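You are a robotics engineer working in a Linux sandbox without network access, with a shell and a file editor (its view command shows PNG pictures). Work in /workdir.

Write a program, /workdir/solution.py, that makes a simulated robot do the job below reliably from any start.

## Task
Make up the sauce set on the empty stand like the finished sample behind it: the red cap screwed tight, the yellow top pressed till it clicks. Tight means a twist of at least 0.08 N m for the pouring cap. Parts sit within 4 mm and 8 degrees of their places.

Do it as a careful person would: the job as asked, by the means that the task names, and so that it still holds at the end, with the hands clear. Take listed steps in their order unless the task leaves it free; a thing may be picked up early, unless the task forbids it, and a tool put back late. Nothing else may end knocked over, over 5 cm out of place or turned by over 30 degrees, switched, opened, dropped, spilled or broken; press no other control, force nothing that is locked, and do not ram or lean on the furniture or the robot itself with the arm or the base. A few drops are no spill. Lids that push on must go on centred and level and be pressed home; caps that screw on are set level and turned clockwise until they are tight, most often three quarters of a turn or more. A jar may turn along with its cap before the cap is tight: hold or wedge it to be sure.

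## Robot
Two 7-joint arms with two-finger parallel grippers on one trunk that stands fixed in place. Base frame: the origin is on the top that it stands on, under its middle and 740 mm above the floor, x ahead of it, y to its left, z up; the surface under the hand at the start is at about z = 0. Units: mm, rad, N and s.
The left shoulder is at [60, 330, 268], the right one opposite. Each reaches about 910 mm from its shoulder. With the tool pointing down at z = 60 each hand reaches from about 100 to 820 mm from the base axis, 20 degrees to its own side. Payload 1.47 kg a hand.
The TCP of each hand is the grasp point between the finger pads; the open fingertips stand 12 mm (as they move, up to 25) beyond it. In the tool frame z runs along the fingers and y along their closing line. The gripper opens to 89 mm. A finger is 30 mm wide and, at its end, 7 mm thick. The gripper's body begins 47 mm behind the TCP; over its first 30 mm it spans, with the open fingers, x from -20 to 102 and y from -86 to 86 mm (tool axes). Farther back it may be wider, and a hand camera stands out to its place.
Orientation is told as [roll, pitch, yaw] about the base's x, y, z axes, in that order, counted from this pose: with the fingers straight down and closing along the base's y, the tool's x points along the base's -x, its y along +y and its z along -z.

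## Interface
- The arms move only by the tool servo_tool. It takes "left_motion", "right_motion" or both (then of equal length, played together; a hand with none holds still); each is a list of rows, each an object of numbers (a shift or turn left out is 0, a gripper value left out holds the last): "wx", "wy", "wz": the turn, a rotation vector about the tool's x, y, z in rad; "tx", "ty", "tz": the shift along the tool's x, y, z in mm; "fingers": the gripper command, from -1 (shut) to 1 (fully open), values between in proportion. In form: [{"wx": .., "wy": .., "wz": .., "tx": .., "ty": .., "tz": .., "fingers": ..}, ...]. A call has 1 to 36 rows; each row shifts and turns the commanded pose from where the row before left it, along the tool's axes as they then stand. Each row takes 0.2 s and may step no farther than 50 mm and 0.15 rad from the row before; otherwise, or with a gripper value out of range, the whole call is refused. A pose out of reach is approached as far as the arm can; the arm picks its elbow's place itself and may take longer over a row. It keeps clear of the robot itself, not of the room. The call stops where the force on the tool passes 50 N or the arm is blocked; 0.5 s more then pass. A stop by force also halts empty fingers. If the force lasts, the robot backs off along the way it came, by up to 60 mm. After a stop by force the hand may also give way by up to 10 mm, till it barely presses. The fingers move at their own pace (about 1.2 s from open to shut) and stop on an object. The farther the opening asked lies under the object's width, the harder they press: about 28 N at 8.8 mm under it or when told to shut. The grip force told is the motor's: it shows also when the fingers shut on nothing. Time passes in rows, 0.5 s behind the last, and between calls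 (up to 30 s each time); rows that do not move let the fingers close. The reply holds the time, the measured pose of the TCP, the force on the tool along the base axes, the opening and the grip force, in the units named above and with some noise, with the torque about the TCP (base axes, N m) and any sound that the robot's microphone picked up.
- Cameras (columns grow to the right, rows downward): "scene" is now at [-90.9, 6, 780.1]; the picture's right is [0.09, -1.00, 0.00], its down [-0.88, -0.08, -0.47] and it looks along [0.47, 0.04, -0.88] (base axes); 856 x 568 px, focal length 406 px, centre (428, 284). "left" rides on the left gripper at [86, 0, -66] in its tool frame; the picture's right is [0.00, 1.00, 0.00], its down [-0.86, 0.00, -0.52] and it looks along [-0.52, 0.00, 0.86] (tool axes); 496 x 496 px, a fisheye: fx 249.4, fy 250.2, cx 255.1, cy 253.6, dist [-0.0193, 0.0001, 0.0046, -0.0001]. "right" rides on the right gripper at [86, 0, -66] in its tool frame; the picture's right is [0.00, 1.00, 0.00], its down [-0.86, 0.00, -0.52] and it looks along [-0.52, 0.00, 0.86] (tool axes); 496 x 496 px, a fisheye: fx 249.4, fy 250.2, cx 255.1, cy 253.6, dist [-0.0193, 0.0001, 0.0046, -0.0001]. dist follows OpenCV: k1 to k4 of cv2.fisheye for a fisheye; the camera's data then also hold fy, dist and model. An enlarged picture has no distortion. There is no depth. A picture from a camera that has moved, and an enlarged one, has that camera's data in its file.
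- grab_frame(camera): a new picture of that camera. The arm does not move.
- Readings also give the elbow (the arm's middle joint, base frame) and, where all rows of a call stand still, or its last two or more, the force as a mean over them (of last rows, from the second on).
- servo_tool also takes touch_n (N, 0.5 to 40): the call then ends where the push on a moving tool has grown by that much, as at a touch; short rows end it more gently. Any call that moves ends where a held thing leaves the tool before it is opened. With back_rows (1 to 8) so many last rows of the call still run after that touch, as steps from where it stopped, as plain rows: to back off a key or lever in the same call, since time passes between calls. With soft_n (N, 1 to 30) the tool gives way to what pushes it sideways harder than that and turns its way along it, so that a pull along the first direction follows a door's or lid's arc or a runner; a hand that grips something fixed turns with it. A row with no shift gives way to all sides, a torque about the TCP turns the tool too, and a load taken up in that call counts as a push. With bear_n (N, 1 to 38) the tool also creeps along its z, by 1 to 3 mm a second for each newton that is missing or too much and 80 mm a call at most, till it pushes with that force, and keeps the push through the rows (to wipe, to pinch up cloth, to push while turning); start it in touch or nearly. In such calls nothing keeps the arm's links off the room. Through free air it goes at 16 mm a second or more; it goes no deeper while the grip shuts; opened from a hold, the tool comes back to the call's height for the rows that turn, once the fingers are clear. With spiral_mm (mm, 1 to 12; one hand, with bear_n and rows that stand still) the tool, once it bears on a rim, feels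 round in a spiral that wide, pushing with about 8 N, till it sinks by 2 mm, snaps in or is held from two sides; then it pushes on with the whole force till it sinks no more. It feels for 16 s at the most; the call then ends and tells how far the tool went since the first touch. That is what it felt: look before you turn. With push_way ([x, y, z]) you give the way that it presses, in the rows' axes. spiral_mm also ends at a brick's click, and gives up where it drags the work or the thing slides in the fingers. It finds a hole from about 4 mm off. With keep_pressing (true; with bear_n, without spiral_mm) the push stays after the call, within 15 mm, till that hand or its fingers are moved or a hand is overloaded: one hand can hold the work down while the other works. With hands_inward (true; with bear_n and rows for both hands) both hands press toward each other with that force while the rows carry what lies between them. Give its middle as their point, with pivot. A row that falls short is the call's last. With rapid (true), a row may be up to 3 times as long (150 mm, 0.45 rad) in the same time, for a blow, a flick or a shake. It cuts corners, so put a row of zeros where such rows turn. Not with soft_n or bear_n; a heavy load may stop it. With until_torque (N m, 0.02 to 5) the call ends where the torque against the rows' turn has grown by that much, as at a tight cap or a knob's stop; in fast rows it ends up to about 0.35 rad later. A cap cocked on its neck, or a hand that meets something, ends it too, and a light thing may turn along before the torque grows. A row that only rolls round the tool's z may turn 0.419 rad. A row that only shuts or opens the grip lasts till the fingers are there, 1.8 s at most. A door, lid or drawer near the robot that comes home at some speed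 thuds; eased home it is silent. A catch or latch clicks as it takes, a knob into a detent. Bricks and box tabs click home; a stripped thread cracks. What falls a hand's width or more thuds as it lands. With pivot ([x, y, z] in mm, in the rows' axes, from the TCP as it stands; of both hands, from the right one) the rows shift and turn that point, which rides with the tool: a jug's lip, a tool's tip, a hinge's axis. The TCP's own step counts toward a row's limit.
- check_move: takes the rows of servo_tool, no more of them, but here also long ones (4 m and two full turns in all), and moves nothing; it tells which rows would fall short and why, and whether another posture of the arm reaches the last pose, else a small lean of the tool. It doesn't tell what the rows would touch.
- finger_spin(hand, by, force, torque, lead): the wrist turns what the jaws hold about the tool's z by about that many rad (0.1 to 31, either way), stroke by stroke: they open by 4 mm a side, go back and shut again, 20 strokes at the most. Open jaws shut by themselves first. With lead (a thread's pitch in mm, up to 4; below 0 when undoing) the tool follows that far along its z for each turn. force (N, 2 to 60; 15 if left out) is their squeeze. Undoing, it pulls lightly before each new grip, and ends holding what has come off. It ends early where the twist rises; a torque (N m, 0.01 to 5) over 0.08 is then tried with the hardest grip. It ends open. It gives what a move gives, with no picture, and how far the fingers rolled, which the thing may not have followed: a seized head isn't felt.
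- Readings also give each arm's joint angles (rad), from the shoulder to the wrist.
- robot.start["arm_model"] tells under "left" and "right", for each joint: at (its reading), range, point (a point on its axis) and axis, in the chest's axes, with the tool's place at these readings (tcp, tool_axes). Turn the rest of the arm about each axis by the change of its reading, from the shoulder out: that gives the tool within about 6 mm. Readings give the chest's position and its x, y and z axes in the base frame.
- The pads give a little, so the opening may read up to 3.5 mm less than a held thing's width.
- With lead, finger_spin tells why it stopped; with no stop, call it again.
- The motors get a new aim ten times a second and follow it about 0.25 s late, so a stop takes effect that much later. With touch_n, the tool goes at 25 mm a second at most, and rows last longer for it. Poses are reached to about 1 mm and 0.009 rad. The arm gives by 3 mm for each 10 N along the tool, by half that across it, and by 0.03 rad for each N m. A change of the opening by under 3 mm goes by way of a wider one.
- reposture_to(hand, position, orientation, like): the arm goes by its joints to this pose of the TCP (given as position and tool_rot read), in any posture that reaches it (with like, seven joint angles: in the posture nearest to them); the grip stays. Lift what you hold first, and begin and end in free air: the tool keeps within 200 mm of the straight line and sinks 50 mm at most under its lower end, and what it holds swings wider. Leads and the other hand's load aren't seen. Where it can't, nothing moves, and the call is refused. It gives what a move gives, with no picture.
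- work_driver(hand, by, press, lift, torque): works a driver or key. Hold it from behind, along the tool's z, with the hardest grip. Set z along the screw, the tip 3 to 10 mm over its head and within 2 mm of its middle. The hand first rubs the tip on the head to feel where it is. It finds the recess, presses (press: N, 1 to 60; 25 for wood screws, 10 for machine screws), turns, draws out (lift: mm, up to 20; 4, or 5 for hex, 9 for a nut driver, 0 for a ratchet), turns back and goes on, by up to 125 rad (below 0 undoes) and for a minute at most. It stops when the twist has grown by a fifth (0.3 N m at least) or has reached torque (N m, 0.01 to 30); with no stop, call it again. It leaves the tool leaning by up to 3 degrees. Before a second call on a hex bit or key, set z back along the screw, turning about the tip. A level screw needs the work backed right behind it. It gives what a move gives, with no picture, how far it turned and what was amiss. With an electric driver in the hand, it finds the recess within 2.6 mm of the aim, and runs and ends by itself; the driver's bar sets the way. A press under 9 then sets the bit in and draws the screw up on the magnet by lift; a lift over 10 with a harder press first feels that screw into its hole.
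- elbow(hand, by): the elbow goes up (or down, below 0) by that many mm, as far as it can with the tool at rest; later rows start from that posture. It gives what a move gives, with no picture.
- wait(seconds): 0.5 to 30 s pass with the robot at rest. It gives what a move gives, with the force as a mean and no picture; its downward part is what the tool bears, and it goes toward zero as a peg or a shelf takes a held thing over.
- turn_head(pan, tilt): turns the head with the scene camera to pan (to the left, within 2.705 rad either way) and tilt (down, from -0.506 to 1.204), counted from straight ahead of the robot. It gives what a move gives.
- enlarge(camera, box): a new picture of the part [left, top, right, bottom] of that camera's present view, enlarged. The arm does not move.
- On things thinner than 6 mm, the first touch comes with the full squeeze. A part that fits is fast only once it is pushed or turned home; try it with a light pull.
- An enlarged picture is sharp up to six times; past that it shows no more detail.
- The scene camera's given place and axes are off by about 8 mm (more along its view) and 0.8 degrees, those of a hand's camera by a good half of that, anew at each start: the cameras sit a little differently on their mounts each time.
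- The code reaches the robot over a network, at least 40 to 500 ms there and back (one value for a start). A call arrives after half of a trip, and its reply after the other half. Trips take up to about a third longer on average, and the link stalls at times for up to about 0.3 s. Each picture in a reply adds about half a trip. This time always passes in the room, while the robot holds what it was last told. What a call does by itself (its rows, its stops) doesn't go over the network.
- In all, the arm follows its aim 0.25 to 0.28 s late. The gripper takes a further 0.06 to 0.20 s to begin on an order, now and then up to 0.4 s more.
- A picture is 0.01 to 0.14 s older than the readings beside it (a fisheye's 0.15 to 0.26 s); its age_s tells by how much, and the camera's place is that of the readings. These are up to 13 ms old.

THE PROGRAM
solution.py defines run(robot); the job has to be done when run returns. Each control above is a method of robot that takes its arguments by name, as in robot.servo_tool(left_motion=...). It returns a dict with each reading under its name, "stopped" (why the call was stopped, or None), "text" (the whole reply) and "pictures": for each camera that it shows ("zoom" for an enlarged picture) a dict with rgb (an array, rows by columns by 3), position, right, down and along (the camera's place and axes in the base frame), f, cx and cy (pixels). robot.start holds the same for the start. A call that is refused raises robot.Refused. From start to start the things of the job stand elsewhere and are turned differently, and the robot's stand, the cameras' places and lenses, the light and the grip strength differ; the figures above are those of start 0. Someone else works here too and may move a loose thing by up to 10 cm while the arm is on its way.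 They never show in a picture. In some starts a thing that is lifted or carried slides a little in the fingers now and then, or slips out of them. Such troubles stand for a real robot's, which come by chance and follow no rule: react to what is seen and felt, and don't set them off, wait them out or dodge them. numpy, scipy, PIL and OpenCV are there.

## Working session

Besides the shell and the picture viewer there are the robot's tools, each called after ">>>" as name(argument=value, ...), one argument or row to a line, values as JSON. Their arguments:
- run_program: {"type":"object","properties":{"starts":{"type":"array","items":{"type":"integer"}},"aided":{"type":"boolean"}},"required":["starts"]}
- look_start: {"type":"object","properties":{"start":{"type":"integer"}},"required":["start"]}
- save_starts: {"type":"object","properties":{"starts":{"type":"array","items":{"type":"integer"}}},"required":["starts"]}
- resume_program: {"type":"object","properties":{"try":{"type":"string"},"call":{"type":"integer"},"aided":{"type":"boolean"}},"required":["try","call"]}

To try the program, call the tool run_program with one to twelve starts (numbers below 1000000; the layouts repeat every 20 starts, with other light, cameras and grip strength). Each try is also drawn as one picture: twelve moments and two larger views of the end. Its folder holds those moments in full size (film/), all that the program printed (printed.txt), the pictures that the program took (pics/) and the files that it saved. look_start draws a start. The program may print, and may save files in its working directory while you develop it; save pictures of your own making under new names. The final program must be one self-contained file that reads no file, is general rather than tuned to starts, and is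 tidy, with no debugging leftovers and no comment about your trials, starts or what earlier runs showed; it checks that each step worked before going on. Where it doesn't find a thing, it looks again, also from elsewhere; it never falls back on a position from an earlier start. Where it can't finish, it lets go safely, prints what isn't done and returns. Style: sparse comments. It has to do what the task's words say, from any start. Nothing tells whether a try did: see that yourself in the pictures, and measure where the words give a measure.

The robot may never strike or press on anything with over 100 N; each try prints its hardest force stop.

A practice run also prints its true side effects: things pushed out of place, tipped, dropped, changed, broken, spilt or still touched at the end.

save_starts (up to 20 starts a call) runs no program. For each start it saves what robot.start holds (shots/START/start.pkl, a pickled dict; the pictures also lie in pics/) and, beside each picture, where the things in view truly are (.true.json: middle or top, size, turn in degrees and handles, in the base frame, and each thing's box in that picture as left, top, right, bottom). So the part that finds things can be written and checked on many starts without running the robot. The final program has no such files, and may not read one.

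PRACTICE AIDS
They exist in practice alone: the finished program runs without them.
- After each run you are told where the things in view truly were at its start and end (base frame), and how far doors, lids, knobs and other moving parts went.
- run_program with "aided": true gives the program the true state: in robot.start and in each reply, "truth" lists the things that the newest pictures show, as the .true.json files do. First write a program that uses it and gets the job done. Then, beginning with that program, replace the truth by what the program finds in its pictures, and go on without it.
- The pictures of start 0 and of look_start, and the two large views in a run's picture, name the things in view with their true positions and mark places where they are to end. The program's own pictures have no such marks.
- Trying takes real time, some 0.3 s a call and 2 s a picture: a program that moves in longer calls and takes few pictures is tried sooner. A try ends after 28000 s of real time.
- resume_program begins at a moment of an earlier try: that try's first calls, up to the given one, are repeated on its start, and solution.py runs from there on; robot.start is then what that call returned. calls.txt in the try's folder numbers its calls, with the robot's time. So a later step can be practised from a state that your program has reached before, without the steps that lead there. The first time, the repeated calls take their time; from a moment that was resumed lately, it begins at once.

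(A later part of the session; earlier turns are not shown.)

View /workdir/runs/032_start104/film.png

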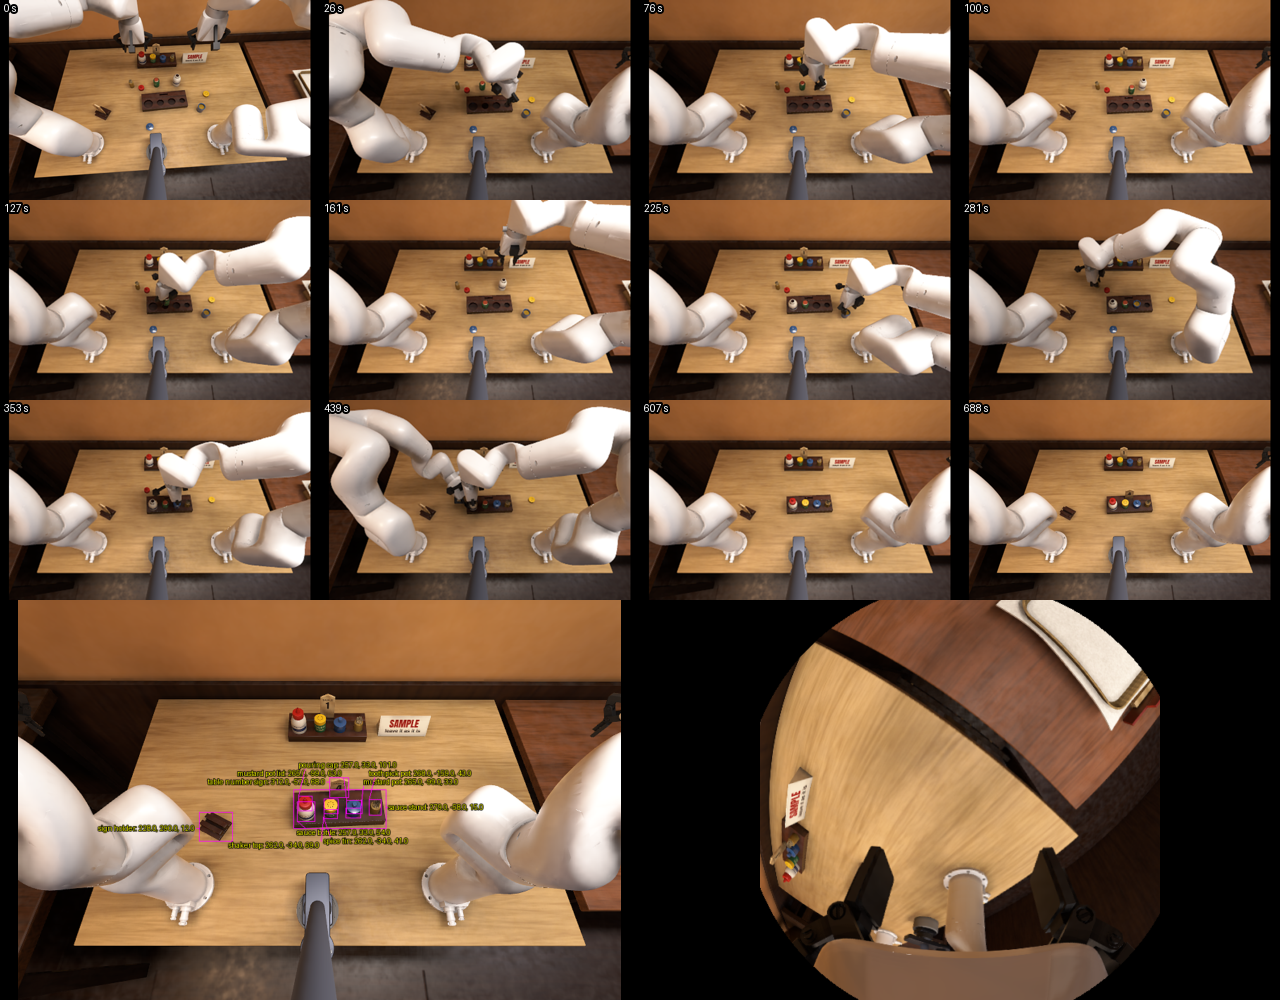

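```bash
cd /workdir && wc -l src/*.py && cat src/a_geometry.py && cat dev/final.sh dev/build.sh
```

```text
  317 src/a_geometry.py
  350 src/b_vision.py
  276 src/c_robot.py
  109 src/d_table.py
  723 src/e_job.py
 1775 total
"""Make up the sauce set on the empty stand like the finished sample behind it.

Poses are 4 x 4 matrices in the base frame; a thing's origin is the middle of its foot.
"""
from functools import lru_cache
from operator import itemgetter

import cv2
import numpy as np
from numpy.linalg import inv, norm
from scipy.optimize import least_squares

rad = np.radians
first, second = itemgetter(0), itemgetter(1)


class Trouble(Exception):
    """A step did not work."""


# ---------------------------------------------------------------- geometry

def frame(position=(0, 0, 0), turn=(0, 0, 0)):
    pose = np.eye(4)
    pose[:3, :3] = cv2.Rodrigues(np.array(turn, float))[0]
    pose[:3, 3] = position
    return pose


def upright(position, yaw=0.0):
    return frame(position, (0, 0, yaw))


def raised(pose, height):
    return frame((0, 0, height)) @ pose


def at_height(pose, z):
    return raised(pose, z - pose[2, 3])


def apply(pose, points):
    return points @ pose[:3, :3].T + pose[:3, 3]


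def turn_of(pose):
    m = pose[:3, :3]
    axis = np.array([m[2, 1] - m[1, 2], m[0, 2] - m[2, 0], m[1, 0] - m[0, 1]]) / 2
    return axis * np.arctan2(norm(axis), (np.trace(m) - 1) / 2) / max(norm(axis), 1e-12)


def yaw_of(pose):
    return np.arctan2(-pose[0, 1], pose[1, 1])


def lean_of(pose):
    return np.arccos(np.clip(pose[2, 2], -1, 1))


def apart(a, b):
    return norm(a[:2, 3] - b[:2, 3])


def wrap(angle, period=2 * np.pi):
    return (angle + period / 2) % period - period / 2


def unit(v):
    return v / np.maximum(norm(v, axis=-1, keepdims=True), 1e-9)


def grid(*axes):
    return np.stack(np.meshgrid(*axes, indexing='ij'), -1).reshape(-1, len(axes))


def span(half, step):
    n = int(round(half / step))
    return np.arange(-n, n + 1) * step


def line(a, b, step=2.0):
    """Points and tangents, side by side in one array like all curves."""
    a, b = np.array(a, float), np.array(b, float)
    n = max(1, int(norm(b - a) / step))
    return np.hstack([a + np.outer((np.arange(n) + 0.5) / n, b - a), np.tile(unit(b - a), (n, 1))])


def ring(radius, centre, count=None):
    count = count or max(12, int(3 * radius))
    a = np.arange(count) * 2 * np.pi / count
    c, s, o = np.cos(a), np.sin(a), np.zeros(count)
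    return np.hstack([np.array(centre) + radius * np.stack([c, s, o], 1), np.stack([-s, c, o], 1)])


def loop(corners, step=2.0):
    return np.vstack([line(a, b, step) for a, b in zip(corners, np.roll(corners, -1, 0))])


def rectangle(x0, x1, y0, y1):
    return np.array([(x0, y0), (x1, y0), (x1, y1), (x0, y1)], float)


def level(polygon, z):
    return np.column_stack([polygon, np.full(len(polygon), float(z))])


class Prism:
    """A convex, anticlockwise polygon drawn out from z0 to z1."""

    def __init__(self, polygon, z0, z1, pose=np.eye(4), step=4.0):
        low, high = apply(pose, level(polygon, z0)), apply(pose, level(polygon, z1))
        axis = pose[:3, 2]
        self.normals = np.vstack([unit(np.cross(np.roll(low, -1, 0) - low, axis)), axis, -axis])
        self.offsets = (self.normals * np.vstack([low, high[0], low[0]])).sum(1)
        self.edges = np.vstack([loop(low, step), loop(high, step)] + [line(a, b, step) for a, b in zip(low, high)])
        self.points = np.vstack([low, high, self.edges[:, :3]])

    def distance(self, points):
        return (points @ self.normals.T - self.offsets).max(-1)

    def outline(self, eye):
        return self.edges


def box(x0, x1, y0, y1, z0, z1, **options):
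    return Prism(rectangle(x0, x1, y0, y1), z0, z1, **options)


class Round:
    """A solid of revolution: its underside's colour, then (radius, z, colour of the next face) from the foot up."""

    def __init__(self, underside, *nodes):
        self.nodes = np.array([(0, nodes[0][1])] + [n[:2] for n in nodes] + [(0, nodes[-1][1])], float)
        self.colours = [underside] + [n[2] for n in nodes]
        self.steps = np.diff(self.nodes, axis=0)
        self.normals = unit(self.steps[:, ::-1] * [1, -1])
        self.points = np.vstack([ring(r, (0, 0, z), 16)[:, :3] for r, z in self.nodes[1:-1]])

    def distance(self, points):
        rel = np.stack([norm(points[..., :2], axis=-1), points[..., 2]], -1)[..., None, :] - self.nodes[:-1]
        along = np.clip((rel * self.steps).sum(-1) / (self.steps ** 2).sum(-1), 0, 1)
        gap = norm(rel - along[..., None] * self.steps, axis=-1).min(-1)
        beside = (rel[..., 1] >= 0) != (rel[..., 1] >= self.steps[:, 1])
        crossings = beside & ((rel * self.normals).sum(-1) * self.steps[:, 1] < 0)
        return np.where(crossings.sum(-1) % 2, -gap, gap)

    def face_normals(self, face, circle):
        return np.column_stack([circle[:, [4, 3]] * [1, -1] * self.normals[face, 0],
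                                np.full(len(circle), self.normals[face, 1])])

    def outline(self, eye):
        curves = []
        for i in range(1, len(self.nodes) - 1):
            (r, z), (r1, z1), (out, up) = self.nodes[i], self.nodes[i + 1], self.normals[i]
            circle = ring(r, (0, 0, z))
            before, after = ((self.face_normals(f, circle) * (eye - circle[:, :3])).sum(1) > 0 for f in (i - 1, i))
            marked = i == 1 or self.colours[i - 1] != self.colours[i]
            curves.append(circle[before | after if marked else before != after])
            cosine = (r - up / out * (eye[2] - z)) / max(norm(eye[:2]), 1) if out > 0.1 else 1
            if abs(cosine) < 1:
                for a in np.arctan2(eye[1], eye[0]) + np.arccos(cosine) * np.array([1, -1]):
                    way = np.array([np.cos(a), np.sin(a)])
                    curves.append(line((*r * way, z), (*r1 * way, z1)))
        return np.vstack(curves)

    def patches(self):
        for i, colour in enumerate(self.colours):
            if colour in COLOURS:
                for share in (0.3, 0.7) if norm(self.steps[i]) > 8 else (0.5,):
                    r, z = self.nodes[i] + share * self.steps[i]
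                    circle = ring(r, (0, 0, z), 10)
                    yield colour, np.hstack([circle[:, :3], self.face_normals(i, circle)])


def plain(*nodes):
    return Round(None, *[(*node, None) for node in nodes])


class Shape:
    """Solids with their visible edges, further curves, solids without clear edges, and coloured patches."""

    def __init__(self, *solids, curves=(), blurred=(), patches=None, border=None):
        self.solids, self.curves, self.blurred = solids, list(curves), tuple(blurred)
        self.points = np.vstack([s.points for s in solids + self.blurred])
        self.radius, self.height = norm(self.points[:, :2], axis=1).max(), self.points[:, 2].max()
        self.round, self.middle = isinstance(solids[0], Round), np.array([0, 0, self.height / 2])
        self.patches, self.border = patches or {}, border
        if self.round:
            for colour, patch in solids[0].patches():
                self.patches[colour] = np.vstack([self.patches.get(colour, patch[:0]), patch])
            self.border = ring(self.radius + 7 + self.height / 6, self.middle, 16)[:, :3]

    def distance(self, points):
        return np.min([s.distance(points) for s in self.solids + self.blurred], 0)

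    def outline(self, eye):
        return np.vstack([s.outline(eye) for s in self.solids] + self.curves)


def distances(points, bodies, within=40.0):
    """Signed distance from each point to the nearest (shape, pose); more than `within` counts as that."""
    result = np.full(points.shape[:-1], float(within))
    for shape, pose in bodies:
        local = apply(inv(pose), points)
        near = ((local > shape.points.min(0) - within) & (local < shape.points.max(0) + within)).all(-1)
        if near.any():
            result[near] = np.minimum(result[near], shape.distance(local[near]))
    return result


def points_of(bodies):
    return np.vstack([apply(pose, shape.points) for shape, pose in bodies])


def clearance(bodies, obstacles):
    return min(distances(points_of(bodies), obstacles).min(), distances(points_of(obstacles), bodies).min())


def lowest(bodies):
    return points_of(bodies)[:, 2].min()


def headroom(bodies, obstacles, margin=12):
    """How far the bodies must go up to pass over the table and the obstacles."""
    points, needs = points_of(bodies), [margin - lowest(bodies)]
    for shape, pose in obstacles:
        inward = inv(upright(pose[:3, 3], yaw_of(pose)))
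        extent, local = apply(inward @ pose, shape.points), apply(inward, points)
        over = ((local > extent.min(0) - margin) & (local < extent.max(0) + margin))[:, :2].all(1)
        needs.append(extent[:, 2].max() + margin - local[over, 2].min(initial=np.inf))
    return max(needs)


def facing_up(polygon, z):
    return np.hstack([level(polygon, z), np.tile([0, 0, 1], (len(polygon), 1))])


# ---------------------------------------------------------------- the things

# Mean and spread of (log brightness, log red/green, log blue/green) against the table's colour.
COLOURS = {
    'table': ((0.0, 0.0, 0.01), (0.25, 0.05, 0.06)),
    'red': ((-0.65, 0.9, 0.13), (0.45, 0.3, 0.2)),
    'yellow': ((-0.05, -0.05, -0.6), (0.45, 0.12, 0.35)),
    'green': ((-0.85, -0.42, -0.18), (0.35, 0.2, 0.15)),
    'chili': ((-0.4, 0.5, 0.05), (0.25, 0.1, 0.08)),
    'blue': ((-0.3, -0.4, 0.65), (0.4, 0.18, 0.18)),
    'slate': ((-0.65, -0.14, 0.33), (0.3, 0.12, 0.18)),
    'mustard': ((-0.25, -0.02, -0.5), (0.3, 0.08, 0.45)),
    'white': ((0.2, -0.1, 0.22), (0.3, 0.07, 0.1)),
    'sauce': ((-1.0, 0.1, 0.28), (0.55, 0.18, 0.13)),
    'ochre': ((-0.75, 0.1, -0.33), (0.3, 0.07, 0.12)),
    'picks': ((-0.7, -0.03, 0.04), (0.3, 0.07, 0.12)),
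    'walnut': ((-0.85, 0.08, 0.28), (0.6, 0.17, 0.11)),
}

# What a part mostly looks like, whichever way it lies.
TINTS = {'tin': ('green',), 'bottle': ('white', 'blue', 'slate'), 'pot': ('blue', 'slate'), 'picks': ('ochre', 'mustard'),
         'lid': ('blue', 'slate'), 'cap': ('red',), 'top': ('yellow',), 'sign': ()}

# Where each part belongs on the stand.
HOMES = {
    'tin': upright((-24, -16, 10), np.pi / 2),
    'bottle': frame((-92, -16, 10)),
    'pot': frame((40, -16, 10)),
    'picks': frame((100, -16, 10)),
    'lid': frame((40, -16, 49)),
    'cap': frame((-92, -16, 84)),
    'top': frame((-24, -16, 62)),
    'sign': frame((0, 34, 10)),
}


def tablet(z):
    corners = np.array([(-23, 0), (23, 0), (23, 104), (0, 116), (-23, 104)], float)
    return Prism(corners, -3, 3, frame((0, 0, z), (np.pi / 2, 0, 0)), 2.0)


def fence(x, y, z):
    return loop(level(rectangle(-x, x, -y, y), z), x / 4)[:, :3]


SHAPES = {
    'bottle': Shape(Round('white', (23, 0, 'foot'), (24, 1.5, 'foot'), (24, 30, 'slate'), (24, 42, 'stripes'),
                          (24, 53.1, 'white'), (24, 57, 'white'), (23, 63, 'white'), (21, 69, 'white'),
                          (17, 73.5, 'white'), (12.4, 74.2, 'neck'), (12.4, 86.4, 'neck'), (9.4, 87.2, 'sauce'))),
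    'cap': Shape(Round('red', (17.2, 0, 'red'), (17.2, 16.8, 'red'), (16, 18.2, 'red'), (7, 18.8, 'red'), (2.8, 34, 'red')),
                 curves=[ring(17.2, (0, 0, 16.8)), ring(7, (0, 0, 18.8)), ring(1.75, (0, 0, 34))]),
    'tin': Shape(Round('green', (17.3, 0, 'green'), (18, 1, 'green'), (18, 52, 'shoulder'), (14.6, 52.2, 'neck'),
                       (14.8, 60.3, 'rim'), (13.1, 60.8, 'chili'))),
    'top': Shape(Round('yellow', (15.4, 11.5, 'inside'), (15.4, 0, 'rim'), (18.5, 0, 'yellow'), (18.5, 12.7, 'yellow'),
                       (17.6, 14, 'yellow')), curves=[ring(17.6, (0, 0, 14))]),
    'pot': Shape(Round('blue', (19.1, 0, 'slate'), (20, 1, 'slate'), (20, 46, 'blue'), (17, 46, 'inside'),
                       (16, 34.5, 'mustard'))),
    'lid': Shape(Round('blue', (15.5, 0, 'plug'), (15.5, 7, 'plug'), (20.5, 7, 'rim'), (20.5, 10.1, 'blue'),
                       (6.6, 14.5, 'blue'), (7.3, 22.5, 'blue'), (5.7, 27.2, 'blue')),
                 curves=[ring(6.6, (0, 0, 14.5), 30), ring(5.7, (0, 0, 27.2), 40)]),
    'picks': Shape(Round('ochre', (13.8, 0, 'ochre'), (14, 47.4, 'rim')), blurred=[plain((10, 47), (10, 65))],
                   patches={'picks': facing_up(ring(4, (0, 0, 0), 6)[:, :2], 58)}),
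    'sign': Shape(tablet(0)),
    'holder': Shape(box(-35, 35, -30, 30, 0, 8), box(-35, 35, -18, -4, 8, 24), box(-35, 35, 4, 18, 8, 24)),
    'stand': Shape(box(-128, 128, -50, 50, 0, 30, step=5.0),
                   curves=[ring(radius + 1, (*HOMES[name][:2, 3], 30))
                           for name, radius in (('bottle', 24), ('tin', 18), ('pot', 20), ('picks', 14))]
                   + [loop(level(rectangle(-24, 24, 30, 38), 30))],
                   patches={'walnut': facing_up(grid(span(116, 29), span(38, 19)), 26)}, border=fence(148, 70, 15)),
    'card': Shape(box(-85, 85, -28, 28, 0, 70, step=10.0)),
}
SHAPES['signpost'] = Shape(*SHAPES['holder'].solids, tablet(8), border=fence(48, 43, 8),
                           patches={'walnut': facing_up(grid(span(26, 13), span(22, 11)), 10)})
SHAPES['sample'] = Shape(
    *SHAPES['stand'].solids, border=SHAPES['stand'].border,
    blurred=[box(*np.stack([SHAPES[name].points.min(0) - 2, SHAPES[name].points.max(0) + 2], 1).ravel(),
                 pose=home, step=12.0) for name, home in HOMES.items()],
    patches={'walnut': facing_up(grid(span(116, 29), [-50]), 15),
             **{colour: facing_up(HOMES[name][:2, 3] + ring(8, (0, 0, 0), 6)[:, :2], HOMES[name][2, 3] + 14)
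                for name, colour in (('cap', 'red'), ('top', 'yellow'), ('lid', 'blue'))}})
cd /workdir; cat src/*.py | grep -vE "^\s*(log\(|if name == 'tin': log|if DEBUG:|DEBUG = \[\])" > solution.py; python3 -c "import solution"; grep -n "log(\|DEBUG" solution.py | grep -v "np.log"; wc -l solution.py
cd /workdir; cat src/*.py dev/rec.py > solution.py; python3 -c "import solution"
```

```bash
cd /workdir && cat src/b_vision.py
```

```text
# ---------------------------------------------------------------- vision

DEBUG = []
STRIDES = np.cumsum(np.minimum(0.8 * 1.25 ** np.arange(50), 4 + np.arange(50) / 6))


class Camera:
    """The camera of a picture; `fix` is the correction of its mount."""

    def __init__(self, picture, fix=np.eye(4)):
        self.picture, self.fisheye = picture, picture.get('model') == 'fisheye'
        self.size = np.array(picture['rgb'].shape[1::-1])
        u, _, vt = np.linalg.svd(np.column_stack([picture[k] for k in ('right', 'down', 'along')]))
        self.given = frame(picture['position'])
        self.given[:3, :3] = u @ vt
        self.mount(fix)

    def mount(self, fix):
        pose = self.given @ fix
        self.eye, self.inward = pose[:3, 3], inv(pose)

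    def project(self, points):
        lens, local = self.picture, apply(self.inward, points)
        if self.fisheye:
            off = np.maximum(norm(local[..., :2], axis=-1), 1e-9)
            angle = np.arctan2(off, local[..., 2])
            scale = angle * np.polyval([*lens['dist'][::-1], 1], angle ** 2) / off
        else:
            scale = 1 / np.maximum(local[..., 2], 1)
        focal = np.array([lens['f'], lens.get('fy', lens['f'])])
        return local[..., :2] * scale[..., None] * focal + [lens['cx'] - 0.5, lens['cy'] - 0.5]

    def shows(self, pixels):
        inside = ((pixels > 3) & (pixels < self.size - 4)).all(-1)
        if self.fisheye:
            inside &= norm(pixels - [self.picture['cx'], self.picture['cy']], axis=-1) < 1.02 * self.picture['f']
        return inside

    def scale(self, pose):
        """Pixels for a millimetre at that place."""
        return self.picture['f'] / norm(pose[:3, 3] - self.eye)

    def box(self, points):
        """The part of the picture that holds the points, in the picture's proportions."""
        pixels = self.project(points)
        low, high = pixels.min(0), pixels.max(0)
        half = np.clip(((high - low) / self.size).max(), 0.1, 1) * self.size / 2
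        middle = np.clip((low + high) / 2, half, self.size - half)
        return [int(round(v)) for v in np.r_[middle - half, middle + half]]


class View(Camera):
    """A picture to measure in; `blockers` are parts of the robot that may be in the way."""

    def __init__(self, picture, fix=np.eye(4), blockers=()):
        super().__init__(picture, fix)
        self.blockers, self.cache = list(blockers), {}
        self.rgb = picture['rgb'].astype(np.float32)
        self.lab = cv2.GaussianBlur(cv2.cvtColor(self.rgb / 255, cv2.COLOR_RGB2Lab), (0, 0), 0.7)

    @staticmethod
    def sample(image, pixels):
        flat = pixels.reshape(-1, 2).astype(np.float32)
        padded = np.pad(flat, ((0, 512 - len(flat) % 512), (0, 0))).reshape(-1, 512, 2)
        values = cv2.remap(image, padded, None, cv2.INTER_LINEAR, borderMode=cv2.BORDER_REPLICATE)
        return values.reshape(-1, *image.shape[2:])[:len(flat)].reshape(pixels.shape[:-1] + image.shape[2:])

    def tones(self):
        """Log brightness and two log colour ratios of each pixel, against the table's."""
        if 'tones' not in self.cache:
            r, g, b = cv2.split(np.log(cv2.GaussianBlur(self.rgb, (0, 0), 0.7) + 10))
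            tones = cv2.merge([(r + g + b) / 3, r - g, b - g])
            pixels = self.project(level(grid(np.arange(100, 520, 12), span(460, 12)), 0))
            pixels = pixels[self.shows(pixels)]
            table = self.sample(tones, pixels) if len(pixels) > 30 else tones[::9, ::9].reshape(-1, 3)
            wooden = table[:, 2] <= np.percentile(table[:, 2], 60)
            self.cache['tones'] = tones - np.median(table[wooden], 0)
        return self.cache['tones']

    def likeness(self, colour):
        if colour not in self.cache:
            mean, spread = np.array(COLOURS[colour], np.float32)
            self.cache[colour] = 1 / (1 + (((self.tones() - mean) / spread) ** 2).sum(-1) ** 2 / 25)
            if colour != 'table':
                self.cache[colour] *= 1 - self.likeness('table')
        return self.cache[colour]

    def grain(self, blur):
        """The direction of the edges near each pixel as a doubled angle, of length 1 at a clear edge."""
        blur = round(max(1.0, blur) * 2) / 2
        if blur not in self.cache:
            fine = max(0.6, blur / 2.5)
            smooth = cv2.GaussianBlur(self.lab, (0, 0), fine)
            gx, gy = (cv2.Sobel(smooth, cv2.CV_32F, *d, scale=fine / 8) for d in ((1, 0), (0, 1)))
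            xx, yy, xy = (cv2.GaussianBlur(p.sum(-1), (0, 0), blur * 0.7) for p in (gx * gx, gy * gy, gx * gy))
            self.cache[blur] = cv2.merge([xx - yy, 2 * xy]) / (xx + yy + 0.6)[..., None]
        return self.cache[blur]

    def depths(self, points, bodies, steps):
        """How close the lines of sight to the points come to the bodies, probed at `steps` from the points."""
        sight = self.eye - points
        probes = points[:, None] + unit(sight)[:, None] * steps[..., None]
        between = (steps > 0) & (steps < norm(sight, axis=1)[:, None] - 20)
        return np.where(between, distances(probes, bodies, 5), 5).min(1)

    def in_sight(self, points, others, margin=-0.5):
        near_lens = norm(self.eye - points, axis=1)[:, None] - np.arange(25, 150, 3)
        return (self.shows(self.project(points)) & (self.depths(points, others, STRIDES) > margin)
                & (self.depths(points, self.blockers, near_lens) > 1))

    def exposure(self, shape, pose, others):
        """The share of a thing that nothing else hides."""
        points = shape.points[::len(shape.points) // 40 + 1] * [0.8, 0.8, 0.85] + [0, 0, 5]
        return self.in_sight(apply(pose, points), others, 4).mean()

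    def visible(self, shape, pose, others=()):
        """The edges of a thing that this camera can see, in the thing's frame."""
        curve = shape.outline(apply(inv(pose), self.eye))
        points = apply(pose, curve[:, :3])
        free = self.depths(points, [(shape, pose)], STRIDES) > -0.15
        return curve[free][self.in_sight(points[free], others)]

    def across(self, pose, curve, shifts=0):
        """Pixels of a curve and its normals in the picture."""
        pixels = self.project(apply(pose, curve[:, :3]) + shifts)
        tangent = unit(self.project(apply(pose, curve[:, :3] + 0.1 * curve[:, 3:]) + shifts) - pixels)
        return pixels, tangent[..., ::-1] * [-1, 1]

    def edges(self, pose, curve, reach):
        """For each point of a curve the edge found across it within `reach` mm: pixel, normal, weight."""
        pixels, normals = self.across(pose, curve)
        reach = max(1.5, reach * self.scale(pose))
        offsets = np.arange(-int(reach) - 3, int(reach) + 4)
        probes = pixels[:, None] + offsets[:, None] * normals[:, None]
        side = normals[:, None, ::-1] * [1, -1]
        profile = np.mean([self.sample(self.lab, probes + s * side) for s in (-1.2, 0, 1.2)], 0)
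        slope = norm(profile[:, 2:] - profile[:, :-2], axis=2) / 2
        left, mid, right = slope[:, :-2], slope[:, 1:-1], slope[:, 2:]
        places = offsets[2:-2] + 0.5 * (left - right) / np.minimum(left - 2 * mid + right, -1e-6)
        merit = np.sqrt(mid) * ((mid >= left) & (mid > right)) * np.exp(-np.minimum(places / reach, 9) ** 2)
        best = np.arange(len(curve)), merit.argmax(1)
        weight = (merit[best] > 0) * np.clip((mid[best] - 0.4) / 1.5, 0, 1)
        return pixels + np.clip(places[best], -reach - 2, reach + 2)[:, None] * normals, normals, weight

    def agreement(self, pose, curve, blur, shifts=np.zeros((1, 3))):
        """How well the picture's edges run along a curve, for each shift of it."""
        if len(curve) < 12:
            return np.zeros(len(shifts))
        pixels, n = self.across(pose, curve, shifts[:, None])
        doubled = np.stack([n[..., 0] ** 2 - n[..., 1] ** 2, 2 * n[..., 0] * n[..., 1]], -1)
        return (self.sample(self.grain(blur * self.scale(pose)), pixels) * doubled).sum(-1).mean(-1)

    def tinted(self, tints, points):
        """How well each point shows one of the colours."""
        pixels = self.project(points)
        return np.max([self.sample(self.likeness(tint), pixels) for tint in tints], 0) * self.shows(pixels)

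    def paint(self, shape, tints, pose, others):
        """How well the faces in sight show their colours, however the thing lies."""
        scores, weights = [1], [1e-6]
        for colour, patch in shape.patches.items():
            points = apply(pose, patch[:, :3])
            facing = (unit(self.eye - points) * (patch[:, 3:] @ pose[:3, :3].T)).sum(1).clip(0)
            weights.extend(facing * self.in_sight(points, others + [(shape, pose)]))
            scores.extend(self.tinted(tints if colour in tints else [colour], points))
        return np.exp(np.average(np.log(np.array(scores) + 0.1), weights=weights)) - 0.1

    def colouring(self, shape, pose, shifts=np.zeros((1, 3))):
        """How well the colours suit a thing, for each shift of it."""
        sight = unit(self.eye - pose[:3, 3] - shifts)
        border = self.project(apply(pose, shape.border) + shifts[:, None])
        scores, weights = [], []
        for colour, patch in shape.patches.items():
            pixels = self.project(apply(pose, patch[:, :3]) + shifts[:, None])
            facing = np.maximum(sight @ (patch[:, 3:] @ pose[:3, :3].T).T, 0) + 1e-3
            within = (self.sample(self.likeness(colour), pixels) * self.shows(pixels) * facing).sum(1) / facing.sum(1)
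            scores.append(within * (1 - self.sample(self.likeness(colour), border).mean(1)))
            weights.append(np.minimum(8 * facing.mean(1), 1) ** 2)
        return np.exp(np.average(np.log(np.array(scores) + 0.02), 0, weights))


def snap(view, shape, pose, reach, spins=(0,), others=(), plane=None, step=2.0):
    """The best fit to the edges on a grid of shifts and turns around a pose, level or in the x and y of `plane`."""
    plane = frame(pose[:3, 3]) if plane is None else plane
    shifts = grid(span(reach, step), span(reach, step)) @ plane[:3, :2].T
    best = -1, pose
    for spin in spins:
        turned = plane @ upright((0, 0, 0), spin) @ inv(plane) @ pose
        scores = view.agreement(turned, view.visible(shape, turned, others), step * 0.7, shifts)
        if scores.max() > best[0]:
            best = scores.max(), frame(shifts[scores.argmax()]) @ turned
    return best[1]


def misfits(view, pose, curve, found):
    pixels, normals, weight = found
    error = ((view.project(apply(pose, curve[:, :3])) - pixels) * normals).sum(1)
    return weight * error / max(0.5, 0.15 * view.scale(pose))


def refine(views, shape, pose, slack, others=(), basis=None, reaches=(3, 1.5, 0.8)):
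    """Fit a pose to the edges in the views. `slack` is how far it may shift and turn along the axes of `basis`."""
    slack = np.array(slack, float)
    free = slack > 0
    basis = frame(pose[:3, 3]) if basis is None else basis
    start = inv(basis) @ pose

    def moved(x):
        twist = np.zeros(6)
        twist[free] = x * slack[free]
        return basis @ frame(twist[:3], twist[3:]) @ start

    def residuals(x, sights):
        now = moved(x)
        return np.concatenate([misfits(view, now, *sight) for view, sight in zip(views, sights)] + [x / 2] * 16)

    x = np.zeros(free.sum())
    for reach in reaches:
        curves = [view.visible(shape, moved(x), others) for view in views]
        if min(map(len, curves)) < 12:
            return pose, 0.0
        sights = [(curve, view.edges(moved(x), curve, reach)) for view, curve in zip(views, curves)]
        x = least_squares(residuals, x, loss='cauchy', f_scale=max(1.0, reach), xtol=1e-3, args=(sights,)).x
    supports = [max(0, view.agreement(moved(x), curve, 0.4)[0]) for view, curve in zip(views, curves)]
    return moved(x), np.prod(supports) ** (1 / len(views))


def fit_standing(view, shape, pose, reach=12, others=(), sweep=0.12):
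    pose = snap(view, shape, pose, reach, (0,) if shape.round else span(sweep, 4 / shape.radius), others)
    return refine([view], shape, pose, (9, 9, 0, 0, 0, 0 if shape.round else 0.1), others)


def judge(view, shape, pose, others, sweep=0.12):
    """Fit a thing that stands near a pose; the merit tells how well edges and colours bear it out."""
    pose, support = fit_standing(view, shape, pose, 14, others, sweep)
    return max(support, 0) * np.sqrt(view.colouring(shape, pose)[0]), pose


def candidates(view, shape, places, others, count=3):
    """Likely poses of a thing standing at one of `places`, as (merit, pose)."""
    places, oblong = places[view.shows(view.project(places))], shape.radius > 99
    yaws = np.arange(36 if oblong else 1) * rad(10)
    scores = np.array([view.colouring(shape, upright((0, 0, 0), yaw), places) for yaw in yaws])
    found = []
    for _ in range(8 * count):
        if len(found) >= count or scores.max(initial=0) < 0.15:
            break
        k, i = np.unravel_index(scores.argmax(), scores.shape)
        scores[:, norm(places - places[i], axis=1) < shape.radius] = 0
        if view.exposure(shape, upright(places[i], yaws[k]), others) > 0.6:
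            found.append(max((judge(view, shape, upright(places[i], yaws[k] + flip), others, 0.12 if oblong else 1.6)
                              for flip in ((0, np.pi) if oblong else (0,))), key=first))
    return [(merit, pose) for merit, pose in found if view.exposure(shape, pose, others) > 0.7]


def attitudes(shape):
    """The ways in which a thing may have come to lie, with its middle at the origin."""
    if shape.round:
        ways = [((0, lean, 0), max(1, round(24 * np.sin(lean)))) for lean in rad(np.arange(0, 181, 15))]
    else:
        ways = [(turn, 48) for turn in ((np.pi / 2, 0, 0), (0, np.pi / 2, 0), (0, 0, 0))]
    return [upright((0, 0, 0), 2 * np.pi * k / count) @ frame(turn=turn) @ frame(-shape.middle)
            for turn, count in ways for k in range(count)]


def likely_poses(views, shape, places, step, others):
    """For each attitude the pose at one of `places` that suits the edges best, the likeliest first."""
    room, found = distances(places, others, 70), []
    for attitude in attitudes(shape):
        depth = -lowest([(shape, attitude)])
        resting = places[(places[:, 2] > depth - 0.6 * step) & (np.minimum(places[:, 2], room) < depth + 0.6 * step)]
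        if len(resting):
            pose, shifts = frame(resting.mean(0)) @ attitude, resting - resting.mean(0)
            curves = [view.visible(shape, pose) for view in views]
            scores = sum(view.agreement(pose, curve[::len(curve) // 50 + 1], 0.6 * step, shifts)
                         for view, curve in zip(views, curves))
            found.append((scores.max(), frame(shifts[scores.argmax()]) @ pose))
    return [pose for _, pose in sorted(found, key=first, reverse=True)]


def hunt(views, shape, tints, places, step, others):
    """The best fit of a thing that lies in any way with its middle at one of `places`, as (merit, pose)."""
    best, hues = (0, 0, None), 1.0 * (distances(places, others, 10) > 2)
    for view in views if tints else ():
        hues *= view.tinted(tints, places[:, None] + 8 * np.vstack([np.eye(3), -np.eye(3)])).mean(1) + 0.1
    for _ in range(5):
        if best[1] > 0.5 or hues.max() < 0.01:
            break
        reach = np.hypot(shape.radius, shape.height / 2) + 4 if tints else np.inf
        around = (hues > 0) & (norm(places - places[hues.argmax()], axis=1) < reach)
        hues[around] = 0
        for start in likely_poses(views, shape, places[around], step, others)[:18]:
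            clear = [view for view in views if view.exposure(shape, start, others) > 0.5]
            if len(clear) > 1:
                pose, merit = refine(clear, shape, start, (9, 9, 9, 0.3, 0.3, 0.3), others,
                                     frame(apply(start, shape.middle)), (step, step / 2, 1.5, 0.8))
                merit *= np.mean([view.paint(shape, tints, pose, others) for view in clear]) ** 0.5
                length = sum(len(view.visible(shape, pose, others)) for view in clear)
                if DEBUG: DEBUG.append((merit * length ** 0.4, merit, pose))
                if lowest([(shape, pose)]) > -3.5:
                    best = max(best, (merit * length ** 0.4, merit, pose), key=first)
    return best[1:]


def fit_mount(views, shape, pose):
    """Solve for a camera's mount and the pose of a thing that it saw from several places."""
    def place(x):
        for view in views:
            view.mount(frame(x[:3], x[3:6] / 300))
        return frame((x[6], x[7], 0)) @ pose @ upright((0, 0, 0), x[8] / 100)

    def residuals(x, sights):
        now = place(x)
        return np.concatenate([misfits(view, now, *sight) for view, sight in zip(views, sights)] + [x[:6] / 3])

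    x = np.zeros(9)
    guesses = [fit_standing(view, shape, pose, 24)[0] for view in views]
    guesses = [refine([view], shape, guess, (9, 9, 9, 0, 0, 0.1))[0] for view, guess in zip(views, guesses)]
    for softness in (8, 3, 1.5, 1):
        curves = [view.visible(shape, guess) for view, guess in zip(views, guesses)]
        sights = [(curve, view.edges(guess, curve, softness ** 0.5)) for view, guess, curve in zip(views, guesses, curves)]
        x = least_squares(residuals, x, loss='cauchy', f_scale=softness, xtol=1e-4, args=(sights,)).x
        guesses = [place(x)] * len(views)
    support = min(view.agreement(guesses[0], curve, 0.4)[0] for view, curve in zip(views, curves))
    return frame(x[:3], x[3:6] / 300), guesses[0], support


# The ink of the two lines on the tin's label by their height, every three degrees; the back is the same.
LABEL = {41.6: '037766731985554035335307977772694447910', 30.4: '000277677408833441881675456429877750000'}


def face_label(view, pose, others):
    """The tin's pose, turned to where its label is, or None if that can't be read."""
    eye = apply(inv(pose), view.eye)
    angles, turns = np.arctan2(eye[1], eye[0]) + rad(span(56, 1)), rad(span(89, 1))
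    around = 18.1 * np.column_stack([np.cos(angles), np.sin(angles)])
    seen, expected = [], []
    for z, ink in LABEL.items():
        clear = view.in_sight(apply(pose, level(around, z - 3)), others)
        rgb = view.sample(view.rgb, view.project(apply(pose, np.array([level(around[clear], z + d)
                                                                       for d in span(4, 0.5)])))) + 10
        seen.append(np.log(rgb[..., 0] / rgb[..., 1]).mean(0))
        expected.append(np.interp(wrap(angles[clear] - turns[:, None], np.pi), rad(span(57, 3)), list(map(int, ink))))
    seen, expected = np.concatenate(seen), np.hstack(expected)
    if len(seen) < 100:
        return None
    match = unit(expected - expected.mean(1, keepdims=True)) @ unit(seen - seen.mean())
    return pose @ upright((0, 0, 0), turns[match.argmax()]) if match.max() > 0.55 else None
```

```bash
cd /workdir && cat src/c_robot.py
```

```text
# ---------------------------------------------------------------- the robot

DOWN = frame(turn=(0, np.pi, 0))
HIGH = 250


def tool(position, heading, tilt=0.0):
    """A tool pose: the hand camera lies towards `heading`; `tilt` swings the fingertips that way."""
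    return upright(position, heading + np.pi) @ frame(turn=(0, tilt, 0)) @ DOWN


def heading_of(pose):
    return wrap(yaw_of(pose) + np.pi)


def tip_length(opening):
    """How far the fingertips stand beyond the TCP; they swing on 55 mm links."""
    return np.sqrt(55 ** 2 - (opening / 2 - 9) ** 2) - 30


def fingertips_at(point, heading, tilt, opening):
    return tool(point, heading, tilt) @ frame((0, 0, -tip_length(opening)))


@lru_cache
def gripper(opening):
    """The hand as boxes in the tool frame."""
    y, z = opening / 2, tip_length(opening)
    finger = [(15, y, y + 7.5, z - 40, z), (8, y + 5, y + 12, z - 50, z - 5), (14, y, y + 21, z - 54, z - 38),
              (8, y + 15, y + 35, z - 70, z - 48), (8, 45, min(y + 49, 87), z - 100, z - 58)]
    camera = frame((90, 0, -82), (0, -0.543, 0))
    return Shape(*[box(-x, x, *sorted((side * y0, side * y1)), z0, z1, step=9.0)
                   for x, y0, y1, z0, z1 in finger for side in (1, -1)],
                 box(-25, 32, -52, 52, -90, -47, step=12.0), box(-38, 38, -53, 53, -180, -90, step=15.0),
                 box(-57, -30, -22, 22, -122, -80, step=12.0), box(-50, 50, -50, 50, -300, -180, step=20.0),
                 box(-14, 14, -15, 15, -14, 14, pose=camera, step=9.0),
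                 box(-70, -14, -7, 7, -12, 4, pose=camera, step=12.0))


MAST = Shape(plain((52, 0), (52, 42), (40, 42), (40, 90), (22, 90), (22, 800)), box(-90, 70, -25, 25, 85, 104))
PEDESTAL = Shape(plain((64, 0), (64, 15), (52, 15), (52, 150), (57, 150), (57, 400)))
WRIST = Shape(plain((25, -60), (60, -25), (60, 25), (25, 60)))


def rows_needed(path, step):
    pieces = [inv(path(share)) @ path(share + 0.1) for share in np.arange(10) / 10]
    return int(10 * max(max(norm(m[:3, 3]) / step, norm(turn_of(m)) / 0.135) for m in pieces)) + 1


class Rig:
    """The link to the robot and its newest readings."""

    def __init__(self, robot):
        self.robot, self.now, self.sounds = robot, robot.start, ''

    def call(self, control, **arguments):
        try:
            reply = getattr(self.robot, control)(**arguments)
        except self.robot.Refused as refusal:
            raise Trouble(f'{control} was refused: {refusal}') from None
        if 'left_position' in reply:
            self.now = reply
        self.sounds += str(reply.get('heard', ''))
        return reply


class Arm:
    def __init__(self, rig, side):
        self.rig, self.side, self.outward = rig, side, 1 if side == 'left' else -1
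        start = rig.robot.start
        model, chest = start['arm_model'][side], np.array(start['chest position'])
        self.zero, self.limits = np.array(model['at']), np.array(model['range'])
        self.pivots, self.axes = np.array(model['point']) + chest, unit(np.array(model['axis']))
        self.home = frame(np.array(model['tcp']) + chest)
        self.home[:3, :3] = np.array(model['tool_axes']).T
        self.base = self.pivots[0] * [1, 1, 0]
        self.lens, self.lens_held = Camera(start['pictures'][side]), self.pose
        self.fix, self.calibrated, self.parked, self.width = np.eye(4), False, False, 0

    def reading(self, name):
        return np.array(self.rig.now[f'{self.side}_{name}'], float)

    @property
    def pose(self):
        roll, pitch, yaw = self.reading('tool_rot')
        return upright(self.reading('position'), yaw) @ frame(turn=(0, pitch, 0)) @ frame(turn=(roll, 0, 0)) @ DOWN

    @property
    def opening(self):
        return float(self.reading('opening'))

    def hand(self):
        return gripper(round(self.opening)), self.pose

    def bearing(self, pose):
        return np.arctan2(pose[1, 3] - self.base[1], pose[0, 3] - self.base[0])

    def forward(self, joints):
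        chain, pivots, axes = np.eye(4), [], []
        for pivot, axis, angle in zip(self.pivots, self.axes, joints - self.zero):
            pivots.append(apply(chain, pivot))
            axes.append(chain[:3, :3] @ axis)
            step = frame(turn=axis * angle)
            step[:3, 3] = pivot - step[:3, :3] @ pivot
            chain = chain @ step
        return chain @ self.home, np.array(pivots), np.array(axes)

    def posture(self, pose):
        """Joint angles for a pose with the elbow up and the wrist unflipped, or None."""
        bearing, sign = self.bearing(pose @ frame((0, 0, -245))), np.sign(self.axes[0, 2])
        joints = np.array([sign * bearing, -0.3, 0, 2.2, 0, 1.2, -sign * wrap(heading_of(pose) - bearing)])
        ease = np.array([1, 1, 0.4, 1, 0.5, 1, 1])
        for _ in range(40):
            now, pivots, axes = self.forward(joints)
            error = np.r_[(pose[:3, 3] - now[:3, 3]) / 300, turn_of(pose @ inv(now))]
            if abs(error).max() < 2e-3:
                return joints
            jacobian = np.vstack([np.cross(axes, now[:3, 3] - pivots).T / 300, axes.T]) * ease
            step = ease * (jacobian.T @ np.linalg.solve(jacobian @ jacobian.T + 2e-3 * np.eye(6), error))
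            joints += step * min(1, 0.4 / abs(step).max())
        return None

    def spine(self, joints):
        """Points along the middle of the arm's links."""
        pivots = self.forward(joints)[1]
        return np.vstack([line(pivots[a], pivots[b], 20)[:, :3] for a, b in ((1, 3), (3, 4), (4, 6))])

    def front(self, pose, opening):
        """The hand and the wrist as bodies, for the tool at a pose."""
        joints = self.posture(pose) if lean_of(pose @ DOWN) > 0.4 else None
        return [(gripper(opening), pose)] + ([] if joints is None else [(WRIST, frame(self.forward(joints)[1][5]))])

    def strain(self, pose):
        """How awkward a pose is for the arm; infinite if it is out of reach."""
        joints = self.posture(pose)
        if joints is None:
            return np.inf
        margins = np.minimum(joints - self.limits[:, 0], self.limits[:, 1] - joints) * [1, 3, 1, 3, 1, 1, 1]
        margins[3] += 0.2
        wrist = apply(pose, np.array([0, 0, -150]))[:2]
        from_base, from_other = norm(wrist - self.base[:2]), norm(wrist - self.base[:2] * [1, -1])
        from_mast = norm(self.spine(joints)[:, :2], axis=1).min()
        if margins.min() < 0.25 or from_base < 110 or from_mast < 90:
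            return np.inf
        return (3 * max(0, 0.9 - margins.min()) + max(0, 175 - from_base) / 3 + max(0, 290 - from_other) / 8
                + max(0, 150 - from_mast) / 12 + 0.5 * abs(joints[[2, 4]]).sum()
                + max(0, -self.outward * pose[1, 3]) / 60)

    def over(self, pose, height=HIGH, room=200):
        """A pose at that height over another, but clear of the arm's own shoulder."""
        out = pose[:2, 3] - self.base[:2]
        return frame((*unit(out) * max(0, room - norm(out)), height - pose[2, 3])) @ pose

    def jump(self, pose, opening=89, splits=2):
        """Go by the joints to a pose in free air; this also undoes any drift of the elbow."""
        joints, m = self.posture(pose), pose @ DOWN
        if joints is None:
            raise Trouble('a pose is out of reach')
        angles = [np.arctan2(m[2, 1], m[2, 2]), -np.arcsin(m[2, 0]), np.arctan2(m[1, 0], m[0, 0])]
        self.parked = False
        try:
            reply = self.rig.call('reposture_to', hand=self.side, position=pose[:3, 3].tolist(),
                                  orientation=[float(a) for a in angles], like=joints.tolist())
        except Trouble:
            if not splits:
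                raise
            log('split jump', self.side, self.pose[:3, 3], pose[:3, 3])
            for share in (0.5, 1):
                self.jump(self.path(pose, around=True)(share), opening, splits - 1)
            return
        if reply['stopped'] or norm(self.pose[:3, 3] - pose[:3, 3]) > 15:
            raise Trouble(f'the {self.side} arm did not arrive: {reply["stopped"]}')
        if abs(self.opening - opening) > 2:
            self.fingers(opening)

    def park(self):
        if not self.parked:
            self.rise()
            way = self.outward * 0.9
            self.jump(tool(self.base + [380 * np.cos(way), 380 * np.sin(way), 290], way))
            self.parked = True

    def rows(self, poses):
        steps = [inv(a) @ b for a, b in zip([self.pose] + poses, poses)]
        keys = 'tx', 'ty', 'tz', 'wx', 'wy', 'wz'
        return [dict(zip(keys, np.r_[step[:3, 3], turn_of(step)].tolist())) for step in steps]

    def servo(self, rows, **options):
        """Play rows. Only a call that is told to feel for something may stop early."""
        self.parked = False
        for i in range(0, len(rows), 36):
            reply = self.rig.call('servo_tool', **{f'{self.side}_motion': rows[i:i + 36]}, **options)
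            if any('out of reach' in key for key in reply):
                raise Trouble(f'the {self.side} arm fell short')
            if reply['stopped']:
                if not options:
                    raise Trouble(reply['stopped'])
                break
        return reply

    def can_follow(self, poses):
        reply = self.rig.call('check_move', **{f'{self.side}_motion': self.rows(poses)})
        return not any('fall short' in key for key in reply)

    def path(self, target, around=False, start=None):
        """Poses from here to the target by a share from 0 to 1: straight, or around the arm's base."""
        start = self.pose if start is None else start
        if around:
            bearings = [self.bearing(pose) for pose in (start, target)]
            headings = [b + wrap(heading_of(pose) - b) for b, pose in zip(bearings, (start, target))]
            reaches = [norm(pose[:2, 3] - self.base[:2]) for pose in (start, target)]
        else:
            headings = heading_of(start) + np.array([0, wrap(heading_of(target) - heading_of(start))])
        leans = [upright((0, 0, 0), -h) @ frame(-pose[:3, 3]) @ pose for h, pose in zip(headings, (start, target))]
        swing = turn_of(inv(leans[0]) @ leans[1])

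        def at(share):
            mix = [1 - share, share]
            position = np.dot(mix, [start[:3, 3], target[:3, 3]])
            if around:
                bearing = np.dot(mix, bearings)
                position[:2] = self.base[:2] + np.dot(mix, reaches) * np.array([np.cos(bearing), np.sin(bearing)])
            return upright(position, np.dot(mix, headings)) @ leans[0] @ frame(turn=swing * share)
        return at

    def move(self, target, around=False, step=36, **options):
        at = self.path(target, around)
        count = rows_needed(at, step)
        weights = [1] * count if options or count == 1 else [0.4] + [1] * count + [0.5, 0.15]
        rows = self.rows([at(s) for s in np.cumsum(weights) / sum(weights)])
        return self.servo(rows if options else rows + [{}], **options)

    def feel(self, target, force=4.0, step=5):
        """Move until a touch; tells whether there was one."""
        return bool(self.move(target, step=step, touch_n=force)['stopped'])

    def settle(self, target, point=np.zeros(3), within=0.45):
        """Move until a point that rides with the tool is where the target puts it."""
        for _ in range(6):
            if norm((apply(target, point) - apply(self.pose, point)) * [1, 1, 0.4]) < within:
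                break
            self.move(target)

    def rise(self):
        """Go up into free air, away from the arm's own shoulder."""
        for height in (150, HIGH):
            pose = self.pose
            if pose[2, 3] < height - 15:
                ways = [at_height(pose, height)] * (height < HIGH) + [self.over(pose, height, room) for room in (200, 330)]
                self.move(next((way for way in ways if self.can_follow([way])), ways[0]))

    def fingers(self, opening):
        self.servo([{'fingers': float(np.clip(opening / 44.5 - 1, -1, 1))}])

    def grip(self, width):
        self.width = width
        self.fingers(width - 12)
        return self.gripping()

    def loaded(self):
        return self.reading('grip_force') > 8 and self.opening > 2

    def gripping(self):
        return self.loaded() and -4.5 < self.opening - self.width < 3

    def look(self, centre=None, radius=None):
        """A picture of the hand's camera, enlarged if a ball to look at is given."""
        if centre is None:
            picture = self.rig.call('grab_frame', camera=self.side)['pictures'][self.side]
        else:
            self.lens.mount(inv(self.lens.given) @ self.pose @ inv(self.lens_held) @ self.lens.given @ self.fix)
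            ball = centre + radius * np.vstack([self.lens.inward[:2, :3], -self.lens.inward[:2, :3]])
            picture = self.rig.call('enlarge', camera=self.side, box=self.lens.box(ball))['pictures']['zoom']
        return View(picture, self.fix, [self.hand()])
```

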